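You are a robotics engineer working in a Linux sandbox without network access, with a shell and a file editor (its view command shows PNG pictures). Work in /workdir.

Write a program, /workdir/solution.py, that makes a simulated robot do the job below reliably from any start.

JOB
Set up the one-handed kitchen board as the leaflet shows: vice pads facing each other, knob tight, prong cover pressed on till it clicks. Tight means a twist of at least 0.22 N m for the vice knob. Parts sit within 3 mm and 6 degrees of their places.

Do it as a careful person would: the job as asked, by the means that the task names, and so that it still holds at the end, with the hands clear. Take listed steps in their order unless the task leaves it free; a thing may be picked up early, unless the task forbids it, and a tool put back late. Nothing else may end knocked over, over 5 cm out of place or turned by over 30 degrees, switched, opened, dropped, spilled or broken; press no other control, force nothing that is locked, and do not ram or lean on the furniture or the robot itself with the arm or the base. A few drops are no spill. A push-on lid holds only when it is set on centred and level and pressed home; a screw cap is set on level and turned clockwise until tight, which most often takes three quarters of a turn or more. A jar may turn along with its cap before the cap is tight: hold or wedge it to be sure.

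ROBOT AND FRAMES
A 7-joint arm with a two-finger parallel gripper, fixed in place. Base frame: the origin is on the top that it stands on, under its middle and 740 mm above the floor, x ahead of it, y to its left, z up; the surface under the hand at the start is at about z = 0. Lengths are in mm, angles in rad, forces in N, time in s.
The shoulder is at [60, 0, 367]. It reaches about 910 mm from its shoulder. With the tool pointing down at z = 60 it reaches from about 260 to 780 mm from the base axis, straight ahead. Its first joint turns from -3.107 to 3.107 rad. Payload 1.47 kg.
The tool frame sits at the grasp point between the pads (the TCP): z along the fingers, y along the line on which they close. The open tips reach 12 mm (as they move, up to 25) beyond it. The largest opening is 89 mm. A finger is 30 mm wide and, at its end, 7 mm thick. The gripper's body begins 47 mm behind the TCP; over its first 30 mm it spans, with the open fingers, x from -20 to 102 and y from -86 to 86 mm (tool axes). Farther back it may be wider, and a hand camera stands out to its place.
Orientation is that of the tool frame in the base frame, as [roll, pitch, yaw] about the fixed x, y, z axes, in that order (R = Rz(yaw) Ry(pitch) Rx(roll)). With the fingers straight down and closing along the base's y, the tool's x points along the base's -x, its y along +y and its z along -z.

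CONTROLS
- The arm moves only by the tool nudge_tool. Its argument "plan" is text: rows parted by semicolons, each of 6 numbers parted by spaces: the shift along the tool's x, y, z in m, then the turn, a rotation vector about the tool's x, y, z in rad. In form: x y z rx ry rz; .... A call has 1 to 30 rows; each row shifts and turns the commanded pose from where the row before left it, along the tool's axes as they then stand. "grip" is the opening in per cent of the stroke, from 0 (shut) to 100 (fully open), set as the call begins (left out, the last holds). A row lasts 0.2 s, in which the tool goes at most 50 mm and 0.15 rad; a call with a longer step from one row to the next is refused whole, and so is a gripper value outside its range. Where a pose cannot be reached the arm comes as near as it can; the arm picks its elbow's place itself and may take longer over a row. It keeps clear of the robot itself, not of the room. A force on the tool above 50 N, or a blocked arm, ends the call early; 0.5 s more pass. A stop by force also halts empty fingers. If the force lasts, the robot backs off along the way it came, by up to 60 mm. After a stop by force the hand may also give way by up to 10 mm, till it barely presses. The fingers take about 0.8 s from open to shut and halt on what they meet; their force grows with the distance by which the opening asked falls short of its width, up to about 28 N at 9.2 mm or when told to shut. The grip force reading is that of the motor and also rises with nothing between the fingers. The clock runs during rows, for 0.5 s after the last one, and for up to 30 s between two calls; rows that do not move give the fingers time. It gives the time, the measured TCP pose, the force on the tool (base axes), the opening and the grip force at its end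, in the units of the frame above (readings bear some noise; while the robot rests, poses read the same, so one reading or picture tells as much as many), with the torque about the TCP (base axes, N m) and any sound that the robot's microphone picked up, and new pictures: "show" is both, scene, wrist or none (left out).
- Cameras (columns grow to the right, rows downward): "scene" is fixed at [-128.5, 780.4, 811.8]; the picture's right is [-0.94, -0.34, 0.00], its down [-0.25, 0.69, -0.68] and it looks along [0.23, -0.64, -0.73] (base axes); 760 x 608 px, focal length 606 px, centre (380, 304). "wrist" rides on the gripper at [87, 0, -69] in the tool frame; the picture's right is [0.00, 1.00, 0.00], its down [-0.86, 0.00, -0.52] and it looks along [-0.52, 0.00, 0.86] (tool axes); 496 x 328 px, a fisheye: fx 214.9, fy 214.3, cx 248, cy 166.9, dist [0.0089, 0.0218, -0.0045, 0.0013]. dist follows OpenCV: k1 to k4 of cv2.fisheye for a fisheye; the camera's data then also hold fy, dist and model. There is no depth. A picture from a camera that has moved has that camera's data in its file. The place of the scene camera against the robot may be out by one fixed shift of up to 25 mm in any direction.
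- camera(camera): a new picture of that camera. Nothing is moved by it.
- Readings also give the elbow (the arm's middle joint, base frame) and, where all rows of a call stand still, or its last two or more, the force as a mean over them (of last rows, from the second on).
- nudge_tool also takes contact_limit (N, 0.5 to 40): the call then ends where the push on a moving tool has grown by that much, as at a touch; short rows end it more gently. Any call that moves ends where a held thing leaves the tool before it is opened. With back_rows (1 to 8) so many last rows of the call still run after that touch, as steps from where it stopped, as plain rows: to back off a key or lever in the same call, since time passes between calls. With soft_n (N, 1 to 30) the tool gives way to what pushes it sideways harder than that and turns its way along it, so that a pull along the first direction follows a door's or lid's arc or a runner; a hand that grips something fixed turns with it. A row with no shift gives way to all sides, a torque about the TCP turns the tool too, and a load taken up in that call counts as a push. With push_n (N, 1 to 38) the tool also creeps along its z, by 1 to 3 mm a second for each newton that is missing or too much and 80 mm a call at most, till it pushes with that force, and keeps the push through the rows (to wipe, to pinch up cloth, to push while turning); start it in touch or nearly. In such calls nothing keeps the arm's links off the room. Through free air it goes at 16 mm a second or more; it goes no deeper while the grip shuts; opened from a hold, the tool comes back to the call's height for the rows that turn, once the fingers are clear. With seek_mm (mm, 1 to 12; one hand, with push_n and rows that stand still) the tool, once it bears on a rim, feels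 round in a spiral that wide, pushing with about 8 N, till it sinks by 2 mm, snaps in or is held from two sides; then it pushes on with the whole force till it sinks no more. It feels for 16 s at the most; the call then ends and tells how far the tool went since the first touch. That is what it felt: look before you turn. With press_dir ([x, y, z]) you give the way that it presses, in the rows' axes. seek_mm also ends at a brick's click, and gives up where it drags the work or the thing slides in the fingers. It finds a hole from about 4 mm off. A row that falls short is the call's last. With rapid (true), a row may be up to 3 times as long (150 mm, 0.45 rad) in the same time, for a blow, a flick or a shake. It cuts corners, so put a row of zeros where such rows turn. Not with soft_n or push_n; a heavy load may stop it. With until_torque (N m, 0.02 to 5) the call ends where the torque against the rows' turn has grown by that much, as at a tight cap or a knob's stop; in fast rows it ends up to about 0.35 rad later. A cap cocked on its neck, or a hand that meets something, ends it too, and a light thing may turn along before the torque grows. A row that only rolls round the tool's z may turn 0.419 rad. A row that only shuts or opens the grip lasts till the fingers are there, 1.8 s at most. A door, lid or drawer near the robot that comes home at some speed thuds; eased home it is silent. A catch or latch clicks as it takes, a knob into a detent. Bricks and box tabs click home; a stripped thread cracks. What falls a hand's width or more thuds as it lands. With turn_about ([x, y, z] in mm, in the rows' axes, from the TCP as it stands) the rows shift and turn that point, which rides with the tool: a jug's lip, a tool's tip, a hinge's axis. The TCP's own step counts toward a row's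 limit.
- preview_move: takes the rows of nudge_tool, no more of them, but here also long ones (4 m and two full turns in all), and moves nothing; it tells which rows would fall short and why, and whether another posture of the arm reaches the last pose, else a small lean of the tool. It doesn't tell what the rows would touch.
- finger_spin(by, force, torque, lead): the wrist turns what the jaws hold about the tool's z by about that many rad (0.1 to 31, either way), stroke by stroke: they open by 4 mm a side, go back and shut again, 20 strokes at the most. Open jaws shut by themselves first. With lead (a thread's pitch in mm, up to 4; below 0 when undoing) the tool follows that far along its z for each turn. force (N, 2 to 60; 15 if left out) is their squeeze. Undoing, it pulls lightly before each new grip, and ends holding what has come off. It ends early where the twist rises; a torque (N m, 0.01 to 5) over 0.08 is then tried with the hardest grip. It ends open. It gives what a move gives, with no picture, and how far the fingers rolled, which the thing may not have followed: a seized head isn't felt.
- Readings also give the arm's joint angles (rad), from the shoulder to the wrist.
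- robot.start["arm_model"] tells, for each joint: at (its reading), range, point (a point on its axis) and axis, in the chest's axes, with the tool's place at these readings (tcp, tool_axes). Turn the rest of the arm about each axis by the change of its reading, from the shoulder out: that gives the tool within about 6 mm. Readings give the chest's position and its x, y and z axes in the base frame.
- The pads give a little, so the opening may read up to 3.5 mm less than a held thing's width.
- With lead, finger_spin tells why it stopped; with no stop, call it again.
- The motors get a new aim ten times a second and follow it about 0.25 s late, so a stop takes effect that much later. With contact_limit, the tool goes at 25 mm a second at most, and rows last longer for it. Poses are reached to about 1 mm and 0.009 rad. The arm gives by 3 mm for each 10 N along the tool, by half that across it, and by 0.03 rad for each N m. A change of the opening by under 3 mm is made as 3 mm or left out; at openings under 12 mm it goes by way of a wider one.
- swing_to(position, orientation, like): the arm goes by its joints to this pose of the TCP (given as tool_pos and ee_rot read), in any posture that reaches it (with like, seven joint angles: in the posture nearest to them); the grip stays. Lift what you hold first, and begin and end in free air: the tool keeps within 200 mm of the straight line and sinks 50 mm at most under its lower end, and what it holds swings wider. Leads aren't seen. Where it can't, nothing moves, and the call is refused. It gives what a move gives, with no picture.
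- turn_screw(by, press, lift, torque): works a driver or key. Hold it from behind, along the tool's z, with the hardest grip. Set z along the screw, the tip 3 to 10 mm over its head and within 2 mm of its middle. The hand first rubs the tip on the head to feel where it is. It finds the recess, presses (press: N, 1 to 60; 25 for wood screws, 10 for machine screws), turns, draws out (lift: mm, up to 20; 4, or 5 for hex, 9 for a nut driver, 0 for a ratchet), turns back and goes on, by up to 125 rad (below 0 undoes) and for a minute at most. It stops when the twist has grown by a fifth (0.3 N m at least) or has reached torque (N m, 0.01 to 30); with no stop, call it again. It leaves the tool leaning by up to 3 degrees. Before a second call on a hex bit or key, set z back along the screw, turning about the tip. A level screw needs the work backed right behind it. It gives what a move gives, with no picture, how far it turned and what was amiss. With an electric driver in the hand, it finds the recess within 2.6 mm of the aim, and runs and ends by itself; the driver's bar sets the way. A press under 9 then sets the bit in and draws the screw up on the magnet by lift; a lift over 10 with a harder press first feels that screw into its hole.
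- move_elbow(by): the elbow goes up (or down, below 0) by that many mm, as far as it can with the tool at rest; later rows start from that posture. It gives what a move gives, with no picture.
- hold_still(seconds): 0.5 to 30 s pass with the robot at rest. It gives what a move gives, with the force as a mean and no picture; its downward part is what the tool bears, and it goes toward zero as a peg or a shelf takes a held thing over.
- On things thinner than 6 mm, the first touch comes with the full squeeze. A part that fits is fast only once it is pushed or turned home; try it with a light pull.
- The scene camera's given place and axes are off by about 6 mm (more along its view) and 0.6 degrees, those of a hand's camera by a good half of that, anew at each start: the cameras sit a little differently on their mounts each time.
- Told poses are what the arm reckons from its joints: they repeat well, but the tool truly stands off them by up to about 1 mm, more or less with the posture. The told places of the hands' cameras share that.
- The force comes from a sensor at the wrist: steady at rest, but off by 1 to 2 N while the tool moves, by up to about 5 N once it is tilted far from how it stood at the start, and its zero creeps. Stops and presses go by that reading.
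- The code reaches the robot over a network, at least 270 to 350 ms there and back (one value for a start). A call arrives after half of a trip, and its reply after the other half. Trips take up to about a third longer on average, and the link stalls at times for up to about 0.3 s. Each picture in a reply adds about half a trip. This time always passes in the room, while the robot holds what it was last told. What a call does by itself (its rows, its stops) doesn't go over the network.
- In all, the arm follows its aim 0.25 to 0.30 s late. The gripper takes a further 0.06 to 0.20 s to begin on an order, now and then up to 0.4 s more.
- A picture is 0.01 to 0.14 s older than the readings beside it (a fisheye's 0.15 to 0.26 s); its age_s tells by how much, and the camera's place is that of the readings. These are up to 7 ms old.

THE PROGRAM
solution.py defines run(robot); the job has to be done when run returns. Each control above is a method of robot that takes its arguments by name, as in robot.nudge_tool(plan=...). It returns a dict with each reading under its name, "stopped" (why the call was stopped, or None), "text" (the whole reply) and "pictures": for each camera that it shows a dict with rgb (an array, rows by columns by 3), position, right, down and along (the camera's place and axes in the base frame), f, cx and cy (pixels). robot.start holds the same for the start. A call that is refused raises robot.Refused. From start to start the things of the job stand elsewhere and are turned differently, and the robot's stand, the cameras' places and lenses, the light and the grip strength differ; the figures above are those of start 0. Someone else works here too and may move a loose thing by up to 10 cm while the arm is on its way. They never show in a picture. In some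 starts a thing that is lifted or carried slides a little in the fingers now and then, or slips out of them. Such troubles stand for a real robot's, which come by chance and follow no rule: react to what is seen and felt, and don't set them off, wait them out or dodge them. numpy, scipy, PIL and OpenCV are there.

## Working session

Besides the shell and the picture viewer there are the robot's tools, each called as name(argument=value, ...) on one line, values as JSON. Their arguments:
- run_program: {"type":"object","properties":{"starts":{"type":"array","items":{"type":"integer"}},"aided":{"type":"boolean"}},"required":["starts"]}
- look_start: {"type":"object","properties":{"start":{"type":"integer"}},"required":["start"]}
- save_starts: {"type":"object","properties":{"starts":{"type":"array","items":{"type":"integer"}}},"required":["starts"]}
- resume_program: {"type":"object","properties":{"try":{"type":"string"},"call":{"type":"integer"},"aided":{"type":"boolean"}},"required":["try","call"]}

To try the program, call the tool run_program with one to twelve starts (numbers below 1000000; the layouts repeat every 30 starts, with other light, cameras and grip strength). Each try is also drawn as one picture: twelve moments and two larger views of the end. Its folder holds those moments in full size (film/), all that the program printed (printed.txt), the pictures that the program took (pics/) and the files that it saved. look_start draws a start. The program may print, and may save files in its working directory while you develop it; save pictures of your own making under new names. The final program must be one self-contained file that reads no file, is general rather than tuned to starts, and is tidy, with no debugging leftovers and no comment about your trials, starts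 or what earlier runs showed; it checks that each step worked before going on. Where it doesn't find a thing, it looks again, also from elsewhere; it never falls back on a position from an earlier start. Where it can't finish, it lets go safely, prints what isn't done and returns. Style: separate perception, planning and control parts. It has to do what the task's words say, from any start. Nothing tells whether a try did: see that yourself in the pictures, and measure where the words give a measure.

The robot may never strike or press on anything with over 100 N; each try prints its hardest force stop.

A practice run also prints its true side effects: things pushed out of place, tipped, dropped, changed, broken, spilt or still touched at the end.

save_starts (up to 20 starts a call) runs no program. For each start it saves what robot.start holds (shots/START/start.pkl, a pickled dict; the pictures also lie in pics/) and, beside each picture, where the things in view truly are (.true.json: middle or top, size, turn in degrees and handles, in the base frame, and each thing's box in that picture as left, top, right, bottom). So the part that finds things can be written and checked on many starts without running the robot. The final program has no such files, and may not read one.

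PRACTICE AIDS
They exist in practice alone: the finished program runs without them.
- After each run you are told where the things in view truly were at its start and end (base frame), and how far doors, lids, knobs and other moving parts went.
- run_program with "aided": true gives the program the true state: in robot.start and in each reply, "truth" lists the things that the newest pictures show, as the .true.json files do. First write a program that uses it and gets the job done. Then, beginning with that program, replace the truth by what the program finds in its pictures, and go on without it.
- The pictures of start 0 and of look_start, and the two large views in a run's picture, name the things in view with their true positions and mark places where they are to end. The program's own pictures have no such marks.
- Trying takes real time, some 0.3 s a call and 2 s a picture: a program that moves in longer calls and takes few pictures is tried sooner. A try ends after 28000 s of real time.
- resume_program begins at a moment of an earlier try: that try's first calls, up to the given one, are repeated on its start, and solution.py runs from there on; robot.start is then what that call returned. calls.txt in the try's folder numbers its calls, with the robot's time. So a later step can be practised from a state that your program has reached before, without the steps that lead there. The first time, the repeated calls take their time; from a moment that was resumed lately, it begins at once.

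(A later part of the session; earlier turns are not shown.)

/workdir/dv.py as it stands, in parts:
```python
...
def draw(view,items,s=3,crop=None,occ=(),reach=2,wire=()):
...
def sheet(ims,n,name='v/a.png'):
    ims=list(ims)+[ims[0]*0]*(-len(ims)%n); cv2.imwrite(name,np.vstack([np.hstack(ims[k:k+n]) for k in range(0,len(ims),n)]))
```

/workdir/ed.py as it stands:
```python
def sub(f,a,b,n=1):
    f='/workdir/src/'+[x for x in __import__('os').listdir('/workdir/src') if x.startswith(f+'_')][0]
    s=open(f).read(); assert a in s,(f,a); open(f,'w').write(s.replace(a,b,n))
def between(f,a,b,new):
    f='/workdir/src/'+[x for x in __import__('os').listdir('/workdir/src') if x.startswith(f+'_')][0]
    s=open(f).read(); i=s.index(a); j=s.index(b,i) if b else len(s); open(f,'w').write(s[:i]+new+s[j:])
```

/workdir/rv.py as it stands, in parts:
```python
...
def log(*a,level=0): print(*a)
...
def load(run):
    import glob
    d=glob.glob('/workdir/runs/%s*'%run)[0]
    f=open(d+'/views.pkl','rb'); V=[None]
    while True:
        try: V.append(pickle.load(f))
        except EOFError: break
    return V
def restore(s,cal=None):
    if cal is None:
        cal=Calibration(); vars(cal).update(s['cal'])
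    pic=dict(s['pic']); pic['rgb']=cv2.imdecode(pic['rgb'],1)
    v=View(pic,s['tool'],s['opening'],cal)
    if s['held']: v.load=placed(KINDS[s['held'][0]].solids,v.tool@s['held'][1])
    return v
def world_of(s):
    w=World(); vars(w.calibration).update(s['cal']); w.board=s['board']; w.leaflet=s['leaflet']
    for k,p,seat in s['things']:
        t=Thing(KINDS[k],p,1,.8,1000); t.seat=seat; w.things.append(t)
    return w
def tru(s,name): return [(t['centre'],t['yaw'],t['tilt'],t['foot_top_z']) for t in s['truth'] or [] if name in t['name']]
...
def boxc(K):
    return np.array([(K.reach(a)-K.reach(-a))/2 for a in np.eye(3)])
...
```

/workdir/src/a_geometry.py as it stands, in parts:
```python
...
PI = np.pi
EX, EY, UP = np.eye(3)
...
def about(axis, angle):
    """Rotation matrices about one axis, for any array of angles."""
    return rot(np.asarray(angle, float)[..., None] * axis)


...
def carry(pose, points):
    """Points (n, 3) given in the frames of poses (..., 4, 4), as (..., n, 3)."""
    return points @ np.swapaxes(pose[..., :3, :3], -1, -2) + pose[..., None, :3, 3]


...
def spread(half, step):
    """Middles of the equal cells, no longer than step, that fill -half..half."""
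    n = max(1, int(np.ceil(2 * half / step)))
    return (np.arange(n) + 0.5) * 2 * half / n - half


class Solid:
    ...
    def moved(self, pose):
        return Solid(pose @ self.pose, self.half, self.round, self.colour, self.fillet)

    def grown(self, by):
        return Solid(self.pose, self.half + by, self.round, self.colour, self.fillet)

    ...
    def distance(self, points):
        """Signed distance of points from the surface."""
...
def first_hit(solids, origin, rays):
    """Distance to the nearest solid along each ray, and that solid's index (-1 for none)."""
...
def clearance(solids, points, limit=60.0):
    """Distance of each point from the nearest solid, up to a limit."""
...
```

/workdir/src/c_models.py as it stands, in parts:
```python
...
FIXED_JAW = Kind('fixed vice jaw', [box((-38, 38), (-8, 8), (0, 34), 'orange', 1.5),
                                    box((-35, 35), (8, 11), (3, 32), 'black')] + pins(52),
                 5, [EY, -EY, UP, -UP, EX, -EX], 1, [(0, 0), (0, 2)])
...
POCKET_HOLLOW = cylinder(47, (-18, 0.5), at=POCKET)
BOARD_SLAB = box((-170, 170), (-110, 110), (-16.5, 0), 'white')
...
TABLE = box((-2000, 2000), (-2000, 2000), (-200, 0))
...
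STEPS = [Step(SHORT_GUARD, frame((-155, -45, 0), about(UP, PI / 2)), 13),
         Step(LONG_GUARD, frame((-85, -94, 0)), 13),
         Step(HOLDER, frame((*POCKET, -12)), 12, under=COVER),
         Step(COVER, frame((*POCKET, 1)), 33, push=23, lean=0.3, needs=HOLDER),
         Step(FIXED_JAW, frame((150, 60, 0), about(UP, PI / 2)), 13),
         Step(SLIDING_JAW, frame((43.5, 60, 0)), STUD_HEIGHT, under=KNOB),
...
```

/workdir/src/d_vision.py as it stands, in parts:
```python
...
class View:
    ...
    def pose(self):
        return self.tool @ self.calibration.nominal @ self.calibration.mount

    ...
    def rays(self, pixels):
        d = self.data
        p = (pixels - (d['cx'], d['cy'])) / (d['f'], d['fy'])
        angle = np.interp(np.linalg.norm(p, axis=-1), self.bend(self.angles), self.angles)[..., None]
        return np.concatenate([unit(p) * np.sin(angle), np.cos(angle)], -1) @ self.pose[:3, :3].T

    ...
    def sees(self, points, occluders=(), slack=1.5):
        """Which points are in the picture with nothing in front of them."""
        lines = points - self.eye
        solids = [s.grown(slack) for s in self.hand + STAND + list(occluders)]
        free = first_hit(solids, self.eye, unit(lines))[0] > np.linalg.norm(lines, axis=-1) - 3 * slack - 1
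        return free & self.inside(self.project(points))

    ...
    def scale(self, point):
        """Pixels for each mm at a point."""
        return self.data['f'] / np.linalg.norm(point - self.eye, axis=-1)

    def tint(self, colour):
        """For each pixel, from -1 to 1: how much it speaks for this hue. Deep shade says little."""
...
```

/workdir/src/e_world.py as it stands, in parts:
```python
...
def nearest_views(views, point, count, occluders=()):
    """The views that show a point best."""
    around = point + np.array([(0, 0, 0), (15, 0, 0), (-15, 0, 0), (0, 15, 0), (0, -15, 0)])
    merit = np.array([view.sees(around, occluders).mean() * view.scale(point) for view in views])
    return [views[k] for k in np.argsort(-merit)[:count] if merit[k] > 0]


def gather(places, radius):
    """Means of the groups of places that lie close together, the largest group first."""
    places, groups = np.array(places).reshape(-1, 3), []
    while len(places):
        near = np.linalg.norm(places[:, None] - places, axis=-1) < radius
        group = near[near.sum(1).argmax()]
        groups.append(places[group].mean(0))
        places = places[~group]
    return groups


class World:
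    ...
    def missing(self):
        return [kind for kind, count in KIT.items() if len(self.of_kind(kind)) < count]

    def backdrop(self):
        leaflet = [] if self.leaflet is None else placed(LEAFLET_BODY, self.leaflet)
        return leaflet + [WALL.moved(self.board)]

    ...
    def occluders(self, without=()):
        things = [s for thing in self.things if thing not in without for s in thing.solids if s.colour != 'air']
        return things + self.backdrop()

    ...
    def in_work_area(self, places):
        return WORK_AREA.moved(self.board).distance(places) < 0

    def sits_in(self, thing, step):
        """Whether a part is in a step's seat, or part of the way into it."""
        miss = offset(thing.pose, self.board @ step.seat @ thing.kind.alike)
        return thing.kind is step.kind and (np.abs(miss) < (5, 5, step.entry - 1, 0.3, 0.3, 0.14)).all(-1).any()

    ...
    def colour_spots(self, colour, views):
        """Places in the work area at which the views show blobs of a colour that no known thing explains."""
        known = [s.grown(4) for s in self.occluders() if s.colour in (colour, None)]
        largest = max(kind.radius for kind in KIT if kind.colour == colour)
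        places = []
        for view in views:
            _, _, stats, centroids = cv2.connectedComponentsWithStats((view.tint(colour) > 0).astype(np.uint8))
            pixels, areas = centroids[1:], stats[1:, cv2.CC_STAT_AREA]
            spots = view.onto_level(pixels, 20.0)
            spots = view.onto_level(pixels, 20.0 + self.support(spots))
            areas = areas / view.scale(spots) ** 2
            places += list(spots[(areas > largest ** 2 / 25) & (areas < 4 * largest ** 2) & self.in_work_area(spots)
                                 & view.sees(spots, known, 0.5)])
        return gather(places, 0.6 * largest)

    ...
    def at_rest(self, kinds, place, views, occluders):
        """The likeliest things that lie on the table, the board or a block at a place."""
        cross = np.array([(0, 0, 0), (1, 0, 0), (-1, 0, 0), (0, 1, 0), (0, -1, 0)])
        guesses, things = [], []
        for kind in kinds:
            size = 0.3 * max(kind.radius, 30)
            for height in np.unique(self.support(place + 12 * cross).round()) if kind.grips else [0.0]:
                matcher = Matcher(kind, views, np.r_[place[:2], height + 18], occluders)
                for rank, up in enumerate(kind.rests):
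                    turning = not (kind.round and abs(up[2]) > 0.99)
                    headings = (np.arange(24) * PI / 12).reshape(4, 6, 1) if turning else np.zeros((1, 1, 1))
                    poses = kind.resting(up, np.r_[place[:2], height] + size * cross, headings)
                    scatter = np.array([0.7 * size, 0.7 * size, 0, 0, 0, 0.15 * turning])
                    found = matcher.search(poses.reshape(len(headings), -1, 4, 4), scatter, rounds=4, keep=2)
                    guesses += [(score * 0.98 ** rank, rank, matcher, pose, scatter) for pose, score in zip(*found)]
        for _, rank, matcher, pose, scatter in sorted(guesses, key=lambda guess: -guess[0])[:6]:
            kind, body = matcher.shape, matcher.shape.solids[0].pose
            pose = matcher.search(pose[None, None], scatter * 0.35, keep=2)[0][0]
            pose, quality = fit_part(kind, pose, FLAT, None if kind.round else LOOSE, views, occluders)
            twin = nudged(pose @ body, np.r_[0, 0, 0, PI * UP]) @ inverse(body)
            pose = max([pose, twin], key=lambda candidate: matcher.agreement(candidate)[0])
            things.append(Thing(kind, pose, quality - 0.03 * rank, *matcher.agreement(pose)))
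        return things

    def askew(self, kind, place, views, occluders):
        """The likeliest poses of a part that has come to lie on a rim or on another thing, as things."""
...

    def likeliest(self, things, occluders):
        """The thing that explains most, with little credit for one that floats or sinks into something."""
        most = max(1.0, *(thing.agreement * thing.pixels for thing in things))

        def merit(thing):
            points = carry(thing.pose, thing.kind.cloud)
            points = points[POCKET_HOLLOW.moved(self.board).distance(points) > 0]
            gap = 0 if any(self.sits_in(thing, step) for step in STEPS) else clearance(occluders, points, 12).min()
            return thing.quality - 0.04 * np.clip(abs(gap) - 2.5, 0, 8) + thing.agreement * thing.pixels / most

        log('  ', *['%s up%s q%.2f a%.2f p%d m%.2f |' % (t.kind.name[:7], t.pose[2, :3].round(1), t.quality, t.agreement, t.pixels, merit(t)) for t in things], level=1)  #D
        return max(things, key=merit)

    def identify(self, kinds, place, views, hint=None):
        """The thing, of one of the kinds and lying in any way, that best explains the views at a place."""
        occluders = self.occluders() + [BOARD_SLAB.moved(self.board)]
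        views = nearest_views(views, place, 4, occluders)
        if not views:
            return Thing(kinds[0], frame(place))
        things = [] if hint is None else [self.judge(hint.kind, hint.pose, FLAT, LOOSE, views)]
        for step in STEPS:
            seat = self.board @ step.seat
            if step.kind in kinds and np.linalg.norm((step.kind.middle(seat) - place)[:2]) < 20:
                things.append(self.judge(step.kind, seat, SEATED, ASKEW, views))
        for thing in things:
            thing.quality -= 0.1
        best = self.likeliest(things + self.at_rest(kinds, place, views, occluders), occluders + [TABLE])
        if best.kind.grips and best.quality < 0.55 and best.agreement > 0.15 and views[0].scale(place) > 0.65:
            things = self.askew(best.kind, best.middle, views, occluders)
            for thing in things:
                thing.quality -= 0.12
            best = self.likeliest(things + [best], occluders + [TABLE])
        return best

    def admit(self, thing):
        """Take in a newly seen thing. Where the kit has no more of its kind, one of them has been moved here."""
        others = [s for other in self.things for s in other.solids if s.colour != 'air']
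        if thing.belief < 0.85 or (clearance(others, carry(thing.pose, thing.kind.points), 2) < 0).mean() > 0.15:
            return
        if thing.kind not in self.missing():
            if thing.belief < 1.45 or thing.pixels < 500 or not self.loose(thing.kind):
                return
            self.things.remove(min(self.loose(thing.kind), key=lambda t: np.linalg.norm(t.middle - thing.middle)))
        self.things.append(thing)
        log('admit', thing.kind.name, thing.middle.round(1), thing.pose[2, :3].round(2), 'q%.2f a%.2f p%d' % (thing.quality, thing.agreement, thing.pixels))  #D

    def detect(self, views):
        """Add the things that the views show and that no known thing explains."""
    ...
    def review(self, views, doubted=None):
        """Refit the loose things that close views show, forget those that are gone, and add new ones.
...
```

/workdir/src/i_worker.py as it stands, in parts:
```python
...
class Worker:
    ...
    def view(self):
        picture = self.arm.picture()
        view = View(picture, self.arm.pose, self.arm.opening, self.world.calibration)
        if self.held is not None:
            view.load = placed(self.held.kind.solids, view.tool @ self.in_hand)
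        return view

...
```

```bash
cd /workdir && cat > e1.py <<'E'
from ed import *
between('e',"    def likeliest(","    def identify(",'''    def doubt(self, things, by, occluders):
        """The things with their quality lowered by some amount, and more so for those that float or sink in."""
        for thing in things:
            points = carry(thing.pose, thing.kind.cloud)
            points = points[POCKET_HOLLOW.moved(self.board).distance(points) > 0]
            if not any(self.sits_in(thing, step) for step in STEPS):
                gap = clearance(occluders + [TABLE], points, 12).min()
                thing.quality -= np.clip(0.04 * (gap - 2.5), 0, 0.3) + np.clip(0.12 * (-gap - 2.5), 0, 0.8)
            thing.quality -= by
        log('  ', *['%s up%s q%.2f a%.2f p%d |' % (t.kind.name[:7], t.pose[2, :3].round(1), t.quality, t.agreement, t.pixels) for t in things], level=1)  #D
        return things

''')
between('e',"        for thing in things:\n            thing.quality -= 0.1\n        best =","    def admit(",'''        things = self.doubt(things, 0.1, occluders) + self.doubt(self.at_rest(kinds, place, views, occluders), 0, occluders)
        best = likeliest(things)
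        if best.kind.grips and best.quality < 0.55 and best.agreement > 0.15 and views[0].scale(place) > 0.65:
            best = likeliest([best] + self.doubt(self.askew(best.kind, best.middle, views, occluders), 0.12, occluders))
        return best

''')
sub('e','''def gather(places''','''def likeliest(things):
    """The thing that fits best and explains most."""
    most = max(1.0, *(abs(thing.agreement) * thing.pixels for thing in things))
    return max(things, key=lambda thing: thing.quality + thing.agreement * thing.pixels / most)


def gather(places''')
between('e',"        others = [s for other in self.things for s in other.solids if s.colour != 'air']\n        if thing.belief < 0.85","        if thing.kind not in self.missing():",'''        points, others = carry(thing.pose, thing.kind.points), self.occluders()
        inside = clearance(others, points, 2) < 0
        shared = clearance([s for s in others if s.colour == thing.kind.colour], points, 4) < 3
        if thing.belief < 0.85 or inside.mean() > 0.15 or shared.mean() > 0.25:
            return
''')
E
python e1.py; cat > q.py <<'E'
from rv import *
V=load('028_start24')
w=world_of(V[24]); 
views=[restore(V[k],w.calibration) for k in (24,25)]
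print(w.missing()); w.review(views); print([k.name for k in w.missing()])
views=[restore(V[k],w.calibration) for k in range(1,20)]
print(w.colour_spots('orange',views))
occ=w.occluders()+[BOARD_SLAB.moved(w.board)]
P=np.array([72,367,11.])
nv=nearest_views(views,P,6,occ)
t=w.identify([FIXED_JAW],w.colour_spots('orange',views)[0],views)
sheet([draw(v,[t.solids],4,(P,170),occ) for v in nv],3)
E
OMP_NUM_THREADS=1 python q.py | cut -c1-420
```

```text
[<dv.Kind object at 0x7f60f4a349d0>]
  
   parts b up[ 0. -0.  1.] q0.98 a0.24 p1049 | parts b up[ 0. -0.  1.] q0.98 a0.24 p1049 | parts b up[-0. -0.  1.] q0.98 a0.25 p1050 | parts b up[0. 0. 1.] q0.41 a-0.13 p1485 | parts b up[-0.  0.  1.] q-0.26 a-0.92 p2358 | parts b up[0. 0. 1.] q-0.30 a-0.92 p3103 |
  
   fixed v up[ 0. -1. -0.] q0.31 a0.56 p1596 | fixed v up[-0.  -1.  -0.1] q0.27 a0.55 p1588 | fixed v up[-0.  -1.  -0.1] q0.28 a0.55 p1591 | fixed v up[ 0. -1. -0.] q0.31 a0.56 p1596 | fixed v up[-0.  0. -1.] q-0.22 a0.44 p1335 | fixed v up[-0.  0. -1.] q-0.22 a0.43 p1335 |
   fixed v up[-0.   0.9  0.5] q-0.11 a0.01 p1078 | fixed v up[-0.   0.9  0.4] q-0.08 a-0.08 p1047 | fixed v up[ 0.   0.8 -0.6] q-0.14 a0.10 p1129 |
['fixed vice jaw']
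[array([ 454.907, -297.326,   20.   ]), array([ 90.991, 339.802,  20.   ])]
  
   fixed v up[ 0.  -1.   0.1] q0.64 a0.71 p1812 | fixed v up[ 0.  -1.   0.1] q0.63 a0.71 p1812 | fixed v up[-0.  -1.  -0.1] q0.61 a0.70 p1781 | fixed v up[-0.  -1.  -0.1] q0.63 a0.69 p1782 | fixed v up[-0.  0. -1.] q0.01 a0.42 p1309 | fixed v up[-0.  0. -1.] q-0.10 a0.44 p1230 |
```

View /workdir/v/a.png

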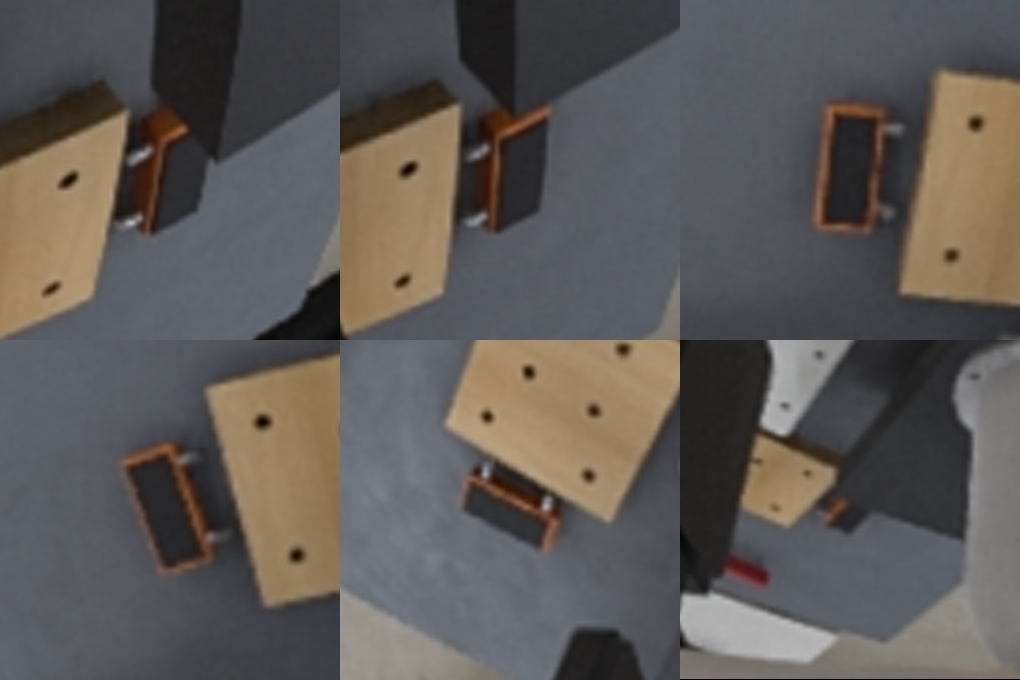

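```bash
cd /workdir && cat > q.py <<'E'
from rv import *
V=load('028_start24')
w=world_of(V[24]); 
views=[restore(V[k],w.calibration) for k in range(1,20)]
occ=w.occluders()+[BOARD_SLAB.moved(w.board)]
P=np.array([72,367,11.])
nv=nearest_views(views,P,6,occ)
ims=[]
for v in nv:
    v.rgb=np.dstack([(v.tint('orange')>0)*1.0,(v.tint('orange')>-0.5)*1.0,(v.tint('red')>0)*1.0]).astype(np.float32)
    ims.append(draw(v,[],4,(P,170)))
    print(v.scale(P), 42**2/25*v.scale(P)**2)
sheet(ims,3)
E
OMP_NUM_THREADS=1 python q.py | cut -c1-420
```

```text
0.4707035688022793 15.633404113646739
0.4469359075942054 14.094480339872279
0.4093019242014448 11.820780277337171
0.4045612068859995 11.548538979459506
0.32390812986326606 7.40290658829754
0.22388083272352483 3.5366525795346715
```

View /workdir/v/a.png

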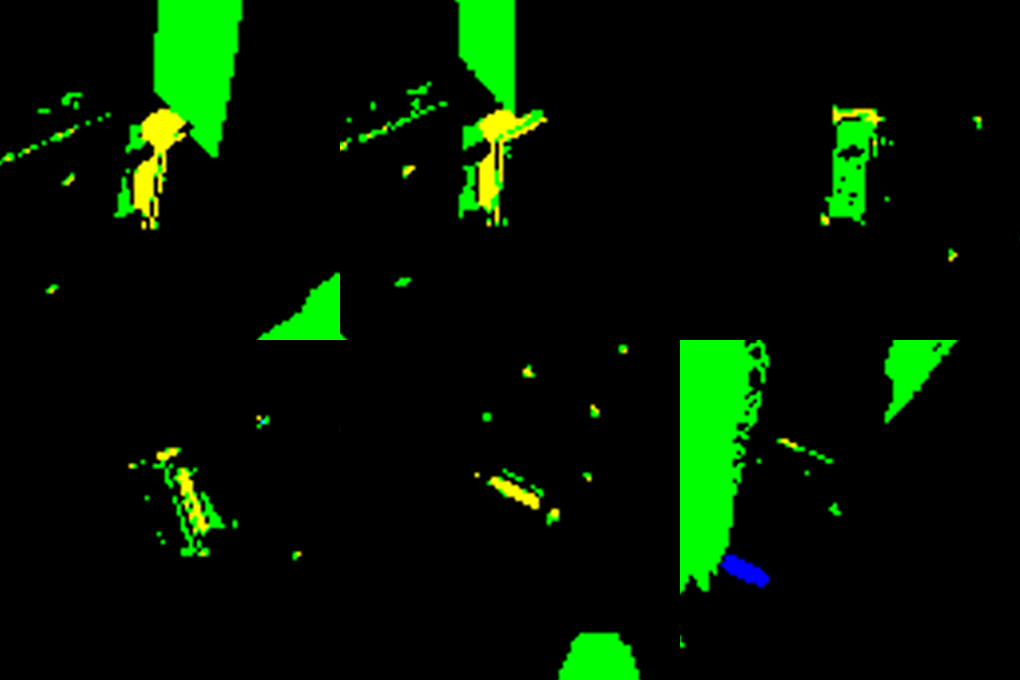

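```bash
cd /workdir && nproc && cat > reg.py <<'E'
import os; os.environ['OMP_NUM_THREADS']='1'
import sys,glob,multiprocessing as mp
import rv,dv
from rv import *
dv.log=lambda *a,level=0:None
def one(run):
    cv2.setNumThreads(1)
    f=open('/workdir/runs/%s/views.pkl'%run,'rb'); V=[None]
    n=int([l for l in open('/workdir/runs/%s/log0.txt'%run) if 'calibrated' in l][0].split()[2])
    for k in range(n+1): V.append(pickle.load(f))
    w=world_of(V[n+1]); w.things=[]
    views=[restore(V[k],w.calibration) for k in range(1,n+1)]
    T={}
    for k in range(1,n+1):
        for t in V[k]['truth'] or []: T[(t['name'],tuple(t['centre']))]=t
    t0=time.time(); w.detect(views); out=[]
    for t in w.things:
        c=carry(t.pose,boxc(t.kind)[None])[0]
        d=min([np.linalg.norm(c-x['centre']) for x in T.values() if t.kind.name in x['name']]+[999])
        if d>5: out.append('OFF %s %.0f b%.2f'%(t.kind.name,d,t.belief))
    return '%s %.0fs missing %s %s'%(run,time.time()-t0,[k.name for k in w.missing()],out)
if __name__=='__main__':
    runs={}
    for d in sorted(glob.glob('/workdir/runs/0[2-9]*_start*/views.pkl')):
        r=d.split('/')[3]
        if os.path.getsize(d)>1e7: runs[r.split('_')[1]]=r
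    with mp.Pool(4) as p:
        res=p.map(one,list(runs.values()))
    print(len(res),'runs; mean s',np.mean([float(r.split()[1][:-1]) for r in res]))
    for r in res:
        if 'missing [] []' not in r: print(r)
E
python reg.py
cat > e1.py <<'E'
from ed import *
sub('e',"""        cross = np.array([(0, 0, 0), (1, 0, 0), (-1, 0, 0), (0, 1, 0), (0, -1, 0)])
        guesses, things = [], []
""","""        cross = np.array([(0, 0, 0), (1, 0, 0), (-1, 0, 0), (0, 1, 0), (0, -1, 0)])
        around = np.concatenate([cross, 2.2 * about(UP, spread(PI, PI / 4))[:, 0]])
        guesses, things = [], []
""")
sub('e',"np.r_[place[:2], height] + size * cross, headings)","np.r_[place[:2], height] + size * around, headings)")
sub('e',"""        known = [s.grown(4) for s in self.occluders() if s.colour in (colour, None)]
""","""        known = [s.grown(4) for s in self.occluders() if s.colour == colour]
""")
sub('e',"""            places += list(spots[(areas > largest ** 2 / 25) & (areas < 4 * largest ** 2) & self.in_work_area(spots)
                                 & view.sees(spots, known, 0.5)])""","""            fresh = view.sees(spots, self.backdrop(), 4) & (first_hit(known, view.eye, view.rays(pixels))[1] < 0)
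            places += list(spots[fresh & self.in_work_area(spots) & (areas > largest ** 2 / 25) & (areas < 4 * largest ** 2)])""")
E
python e1.py; python reg.py
```

```text
2
30 runs; mean s 52.7
022_start2 64s missing ['fixed vice jaw'] []
022_start9 63s missing ['fixed vice jaw'] ['OFF long bread guard 11 b1.56']
023_start10 69s missing [] ['OFF short bread guard 10 b1.26']
023_start16 59s missing [] ['OFF long bread guard 12 b1.28']
023_start6 45s missing [] ['OFF prong holder 5 b1.64']
028_start14 45s missing [] ['OFF long bread guard 14 b1.79']
028_start19 60s missing [] ['OFF long bread guard 17 b1.59']
028_start24 34s missing ['fixed vice jaw'] []
Still running in the background as job /tmp/bash_jobs.1000/d65966145ed3 (pid 6359).
```

```bash
tail -n +11 /tmp/bash_jobs.1000/d65966145ed3/stdout; cat /tmp/bash_jobs.1000/d65966145ed3/stderr
```

```text
30 runs; mean s 57.5
022_start2 70s missing ['fixed vice jaw'] ['OFF long bread guard 12 b1.71']
023_start10 61s missing [] ['OFF short bread guard 10 b1.25']
023_start13 55s missing [] ['OFF parts block 8 b1.35']
023_start16 66s missing [] ['OFF long bread guard 12 b1.30']
023_start6 55s missing [] ['OFF prong holder 5 b1.64']
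028_start14 55s missing [] ['OFF long bread guard 14 b1.79']
028_start23 47s missing [] ['OFF parts block 15 b1.66']
028_start24 26s missing [] ['OFF fixed vice jaw 15 b1.05']
```

```bash
cd /workdir && grep 'admit long' runs/028_start14/log0.txt runs/023_start16/log0.txt runs/022_start2/log0.txt; grep 'admit short' runs/023_start10/log0.txt; grep 'admit parts' runs/028_start23/log0.txt runs/023_start13/log0.txt; cat > q.py <<'E'
from rv import *
for run,name in (('028_start14','long'),('023_start16','long'),('022_start2','long'),('023_start10','short'),('028_start23','block'),('023_start13','block')):
    f=open('/workdir/runs/%s/views.pkl'%run,'rb'); S=set()
    for k in range(20):
        s=pickle.load(f)
        S|={str(x) for x in tru(s,name)}
    print(run,S)
E
OMP_NUM_THREADS=1 python q.py | cut -c1-420
```

```text
runs/028_start14/log0.txt:  49    87  19 admit long bread guard [392.4 414.6  28.3] [-0.05  0.02 -1.  ] q0.93 a0.86 p3089
runs/028_start14/log0.txt:  93   197  30 admit long bread guard [392.3 413.3  25.7] [-0.07 -0.03  1.  ] q0.96 a0.91 p8834
runs/023_start16/log0.txt:  50    90  19 admit long bread guard [105.9 351.   24.2] [-0.03  0.01 -1.  ] q0.77 a0.76 p1837
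runs/023_start16/log0.txt: 154   350  38 admit long bread guard [109.1 343.6  24.8] [-0.07  0.01  1.  ] q0.97 a0.88 p7498
runs/022_start2/log0.txt:  73   139  30 admit long bread guard [378.3   6.7  25.8] [ 0.08 -0.05  1.  ] q0.99 a0.82 p2269
runs/022_start2/log0.txt: 138   290  46 admit long bread guard [378.    4.7  25.3] [-0.07  0.04  1.  ] q0.95 a0.90 p8632
  50    87  19 admit short bread guard [ 44.5 245.8  21. ] [ 0. -0.  1.] q0.76 a0.75 p669
  70   159  24 admit short bread guard [ 44.7 246.8  24.1] [-0.12 -0.04  0.99] q0.86 a0.83 p6220
runs/028_start23/log0.txt:  49    87  19 admit parts block [265.8 356.3   9.7] [ 0.01 -0.01  1.  ] q0.91 a0.91 p13233
runs/028_start23/log0.txt:  49    87  19 admit parts block [ 215.5 -196.3   10.1] [-0.  0.  1.] q0.91 a0.82 p6692
runs/023_start13/log0.txt:  48    85  19 admit parts block [ 215.1 -195.5   10. ] [-0.  0.  1.] q0.99 a0.93 p6837
runs/023_start13/log0.txt:  48    85  19 admit parts block [287.3 364.5   9.2] [0. 0. 1.] q0.91 a0.86 p16559
028_start14 {'([392.0, 412.0, 20.0], 154.0, 4, [-1.0, 40.0])'}
023_start16 {'([109.0, 344.0, 20.0], 12.0, 4, [-1.0, 41.0])'}
022_start2 {'([379.0, 5.0, 20.0], 32.0, 5, [-1.0, 40.0])'}
023_start10 {'([46.0, 247.0, 20.0], 9.0, 7, [-1.0, 41.0])'}
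028_start23 {'([266.0, 357.0, 10.0], -98.0, 0, [0.0, 20.0])', '([215.0, -195.0, 10.0], -90.0, 0, [0.0, 20.0])'}
023_start13 {'([287.0, 364.0, 10.0], -86.0, 0, [0.0, 20.0])', '([215.0, -195.0, 10.0], -90.0, 0, [0.0, 20.0])'}
```

```bash
cd /workdir && wc -l src/*.py && cat build.sh && grep -n "def at_rest" -A60 src/e_world.py
```

```text
   229 src/a_geometry.py
   100 src/b_robot.py
   144 src/c_models.py
   311 src/d_vision.py
   376 src/e_world.py
   172 src/f_motion.py
   292 src/g_grasps.py
   117 src/h_arm.py
   220 src/i_worker.py
   356 src/j_job.py
  2317 total
#!/bin/bash
cd /workdir
if [ "$1" = final ]; then cat src/*.py | grep -v '#D$' > solution.py; else cat src/*.py dev_log.py > solution.py; fi
python -c "import ast;ast.parse(open('solution.py').read())"
230:    def at_rest(self, kinds, place, views, occluders):
231-        """The likeliest things that lie on the table, the board or a block at a place."""
232-        cross = np.array([(0, 0, 0), (1, 0, 0), (-1, 0, 0), (0, 1, 0), (0, -1, 0)])
233-        around = np.concatenate([cross, 2.2 * about(UP, spread(PI, PI / 4))[:, 0]])
234-        guesses, things = [], []
235-        for kind in kinds:
236-            size = 0.3 * max(kind.radius, 30)
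237-            for height in np.unique(self.support(place + 12 * cross).round()) if kind.grips else [0.0]:
238-                matcher = Matcher(kind, views, np.r_[place[:2], height + 18], occluders)
239-                for rank, up in enumerate(kind.rests):
240-                    turning = not (kind.round and abs(up[2]) > 0.99)
241-                    headings = (np.arange(24) * PI / 12).reshape(4, 6, 1) if turning else np.zeros((1, 1, 1))
242-                    poses = kind.resting(up, np.r_[place[:2], height] + size * around, headings)
243-                    scatter = np.array([0.7 * size, 0.7 * size, 0, 0, 0, 0.15 * turning])
244-                    found = matcher.search(poses.reshape(len(headings), -1, 4, 4), scatter, rounds=4, keep=2)
245-                    guesses += [(score * 0.98 ** rank, rank, matcher, pose, scatter) for pose, score in zip(*found)]
246-        for _, rank, matcher, pose, scatter in sorted(guesses, key=lambda guess: -guess[0])[:6]:
247-            kind, body = matcher.shape, matcher.shape.solids[0].pose
248-            pose = matcher.search(pose[None, None], scatter * 0.35, keep=2)[0][0]
249-            pose, quality = fit_part(kind, pose, FLAT, None if kind.round else LOOSE, views, occluders)
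250-            twin = nudged(pose @ body, np.r_[0, 0, 0, PI * UP]) @ inverse(body)
251-            pose = max([pose, twin], key=lambda candidate: matcher.agreement(candidate)[0])
252-            things.append(Thing(kind, pose, quality - 0.03 * rank, *matcher.agreement(pose)))
253-        return things
254-
255-    def askew(self, kind, place, views, occluders):
256-        """The likeliest poses of a part that has come to lie on a rim or on another thing, as things."""
257-        matcher = Matcher(kind, views, place, occluders)
258-        rolls = about(UP, np.zeros(1) if kind.round else spread(PI, PI / 4))
259-        axes = np.array([swing_onto(UP, up) for up in sphere_directions(12)])[:, None] @ rolls
260-        poses, scores = matcher.search(frame(place - axes @ kind.centre, axes), ASKEW * 0.7, rounds=6, keep=3)
261-        rough = [fit_part(kind, pose, ASKEW, None, views, occluders) for pose in poses[np.argsort(-scores)[:8]]]
262-        return [self.judge(kind, pose, ASKEW, None, views) for pose, _ in sorted(rough, key=lambda fit: -fit[1])[:3]]
263-
264-    def doubt(self, things, by, occluders):
265-        """The things with their quality lowered by some amount, and more so for those that float or sink in."""
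266-        for thing in things:
267-            points = carry(thing.pose, thing.kind.cloud)
268-            points = points[POCKET_HOLLOW.moved(self.board).distance(points) > 0]
269-            if not any(self.sits_in(thing, step) for step in STEPS):
270-                gap = clearance(occluders + [TABLE], points, 12).min()
271-                thing.quality -= np.clip(0.04 * (gap - 2.5), 0, 0.3) + np.clip(0.12 * (-gap - 2.5), 0, 0.8)
272-            thing.quality -= by
273-        log('  ', *['%s up%s q%.2f a%.2f p%d |' % (t.kind.name[:7], t.pose[2, :3].round(1), t.quality, t.agreement, t.pixels) for t in things], level=1)  #D
274-        return things
275-
276-    def identify(self, kinds, place, views, hint=None):
277-        """The thing, of one of the kinds and lying in any way, that best explains the views at a place."""
278-        occluders = self.occluders() + [BOARD_SLAB.moved(self.board)]
279-        views = nearest_views(views, place, 4, occluders)
280-        if not views:
281-            return Thing(kinds[0], frame(place))
282-        things = [] if hint is None else [self.judge(hint.kind, hint.pose, FLAT, LOOSE, views)]
283-        for step in STEPS:
284-            seat = self.board @ step.seat
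285-            if step.kind in kinds and np.linalg.norm((step.kind.middle(seat) - place)[:2]) < 20:
286-                things.append(self.judge(step.kind, seat, SEATED, ASKEW, views))
287-        things = self.doubt(things, 0.1, occluders) + self.doubt(self.at_rest(kinds, place, views, occluders), 0, occluders)
288-        best = likeliest(things)
289-        if best.kind.grips and best.quality < 0.55 and best.agreement > 0.15 and views[0].scale(place) > 0.65:
290-            best = likeliest([best] + self.doubt(self.askew(best.kind, best.middle, views, occluders), 0.12, occluders))
```

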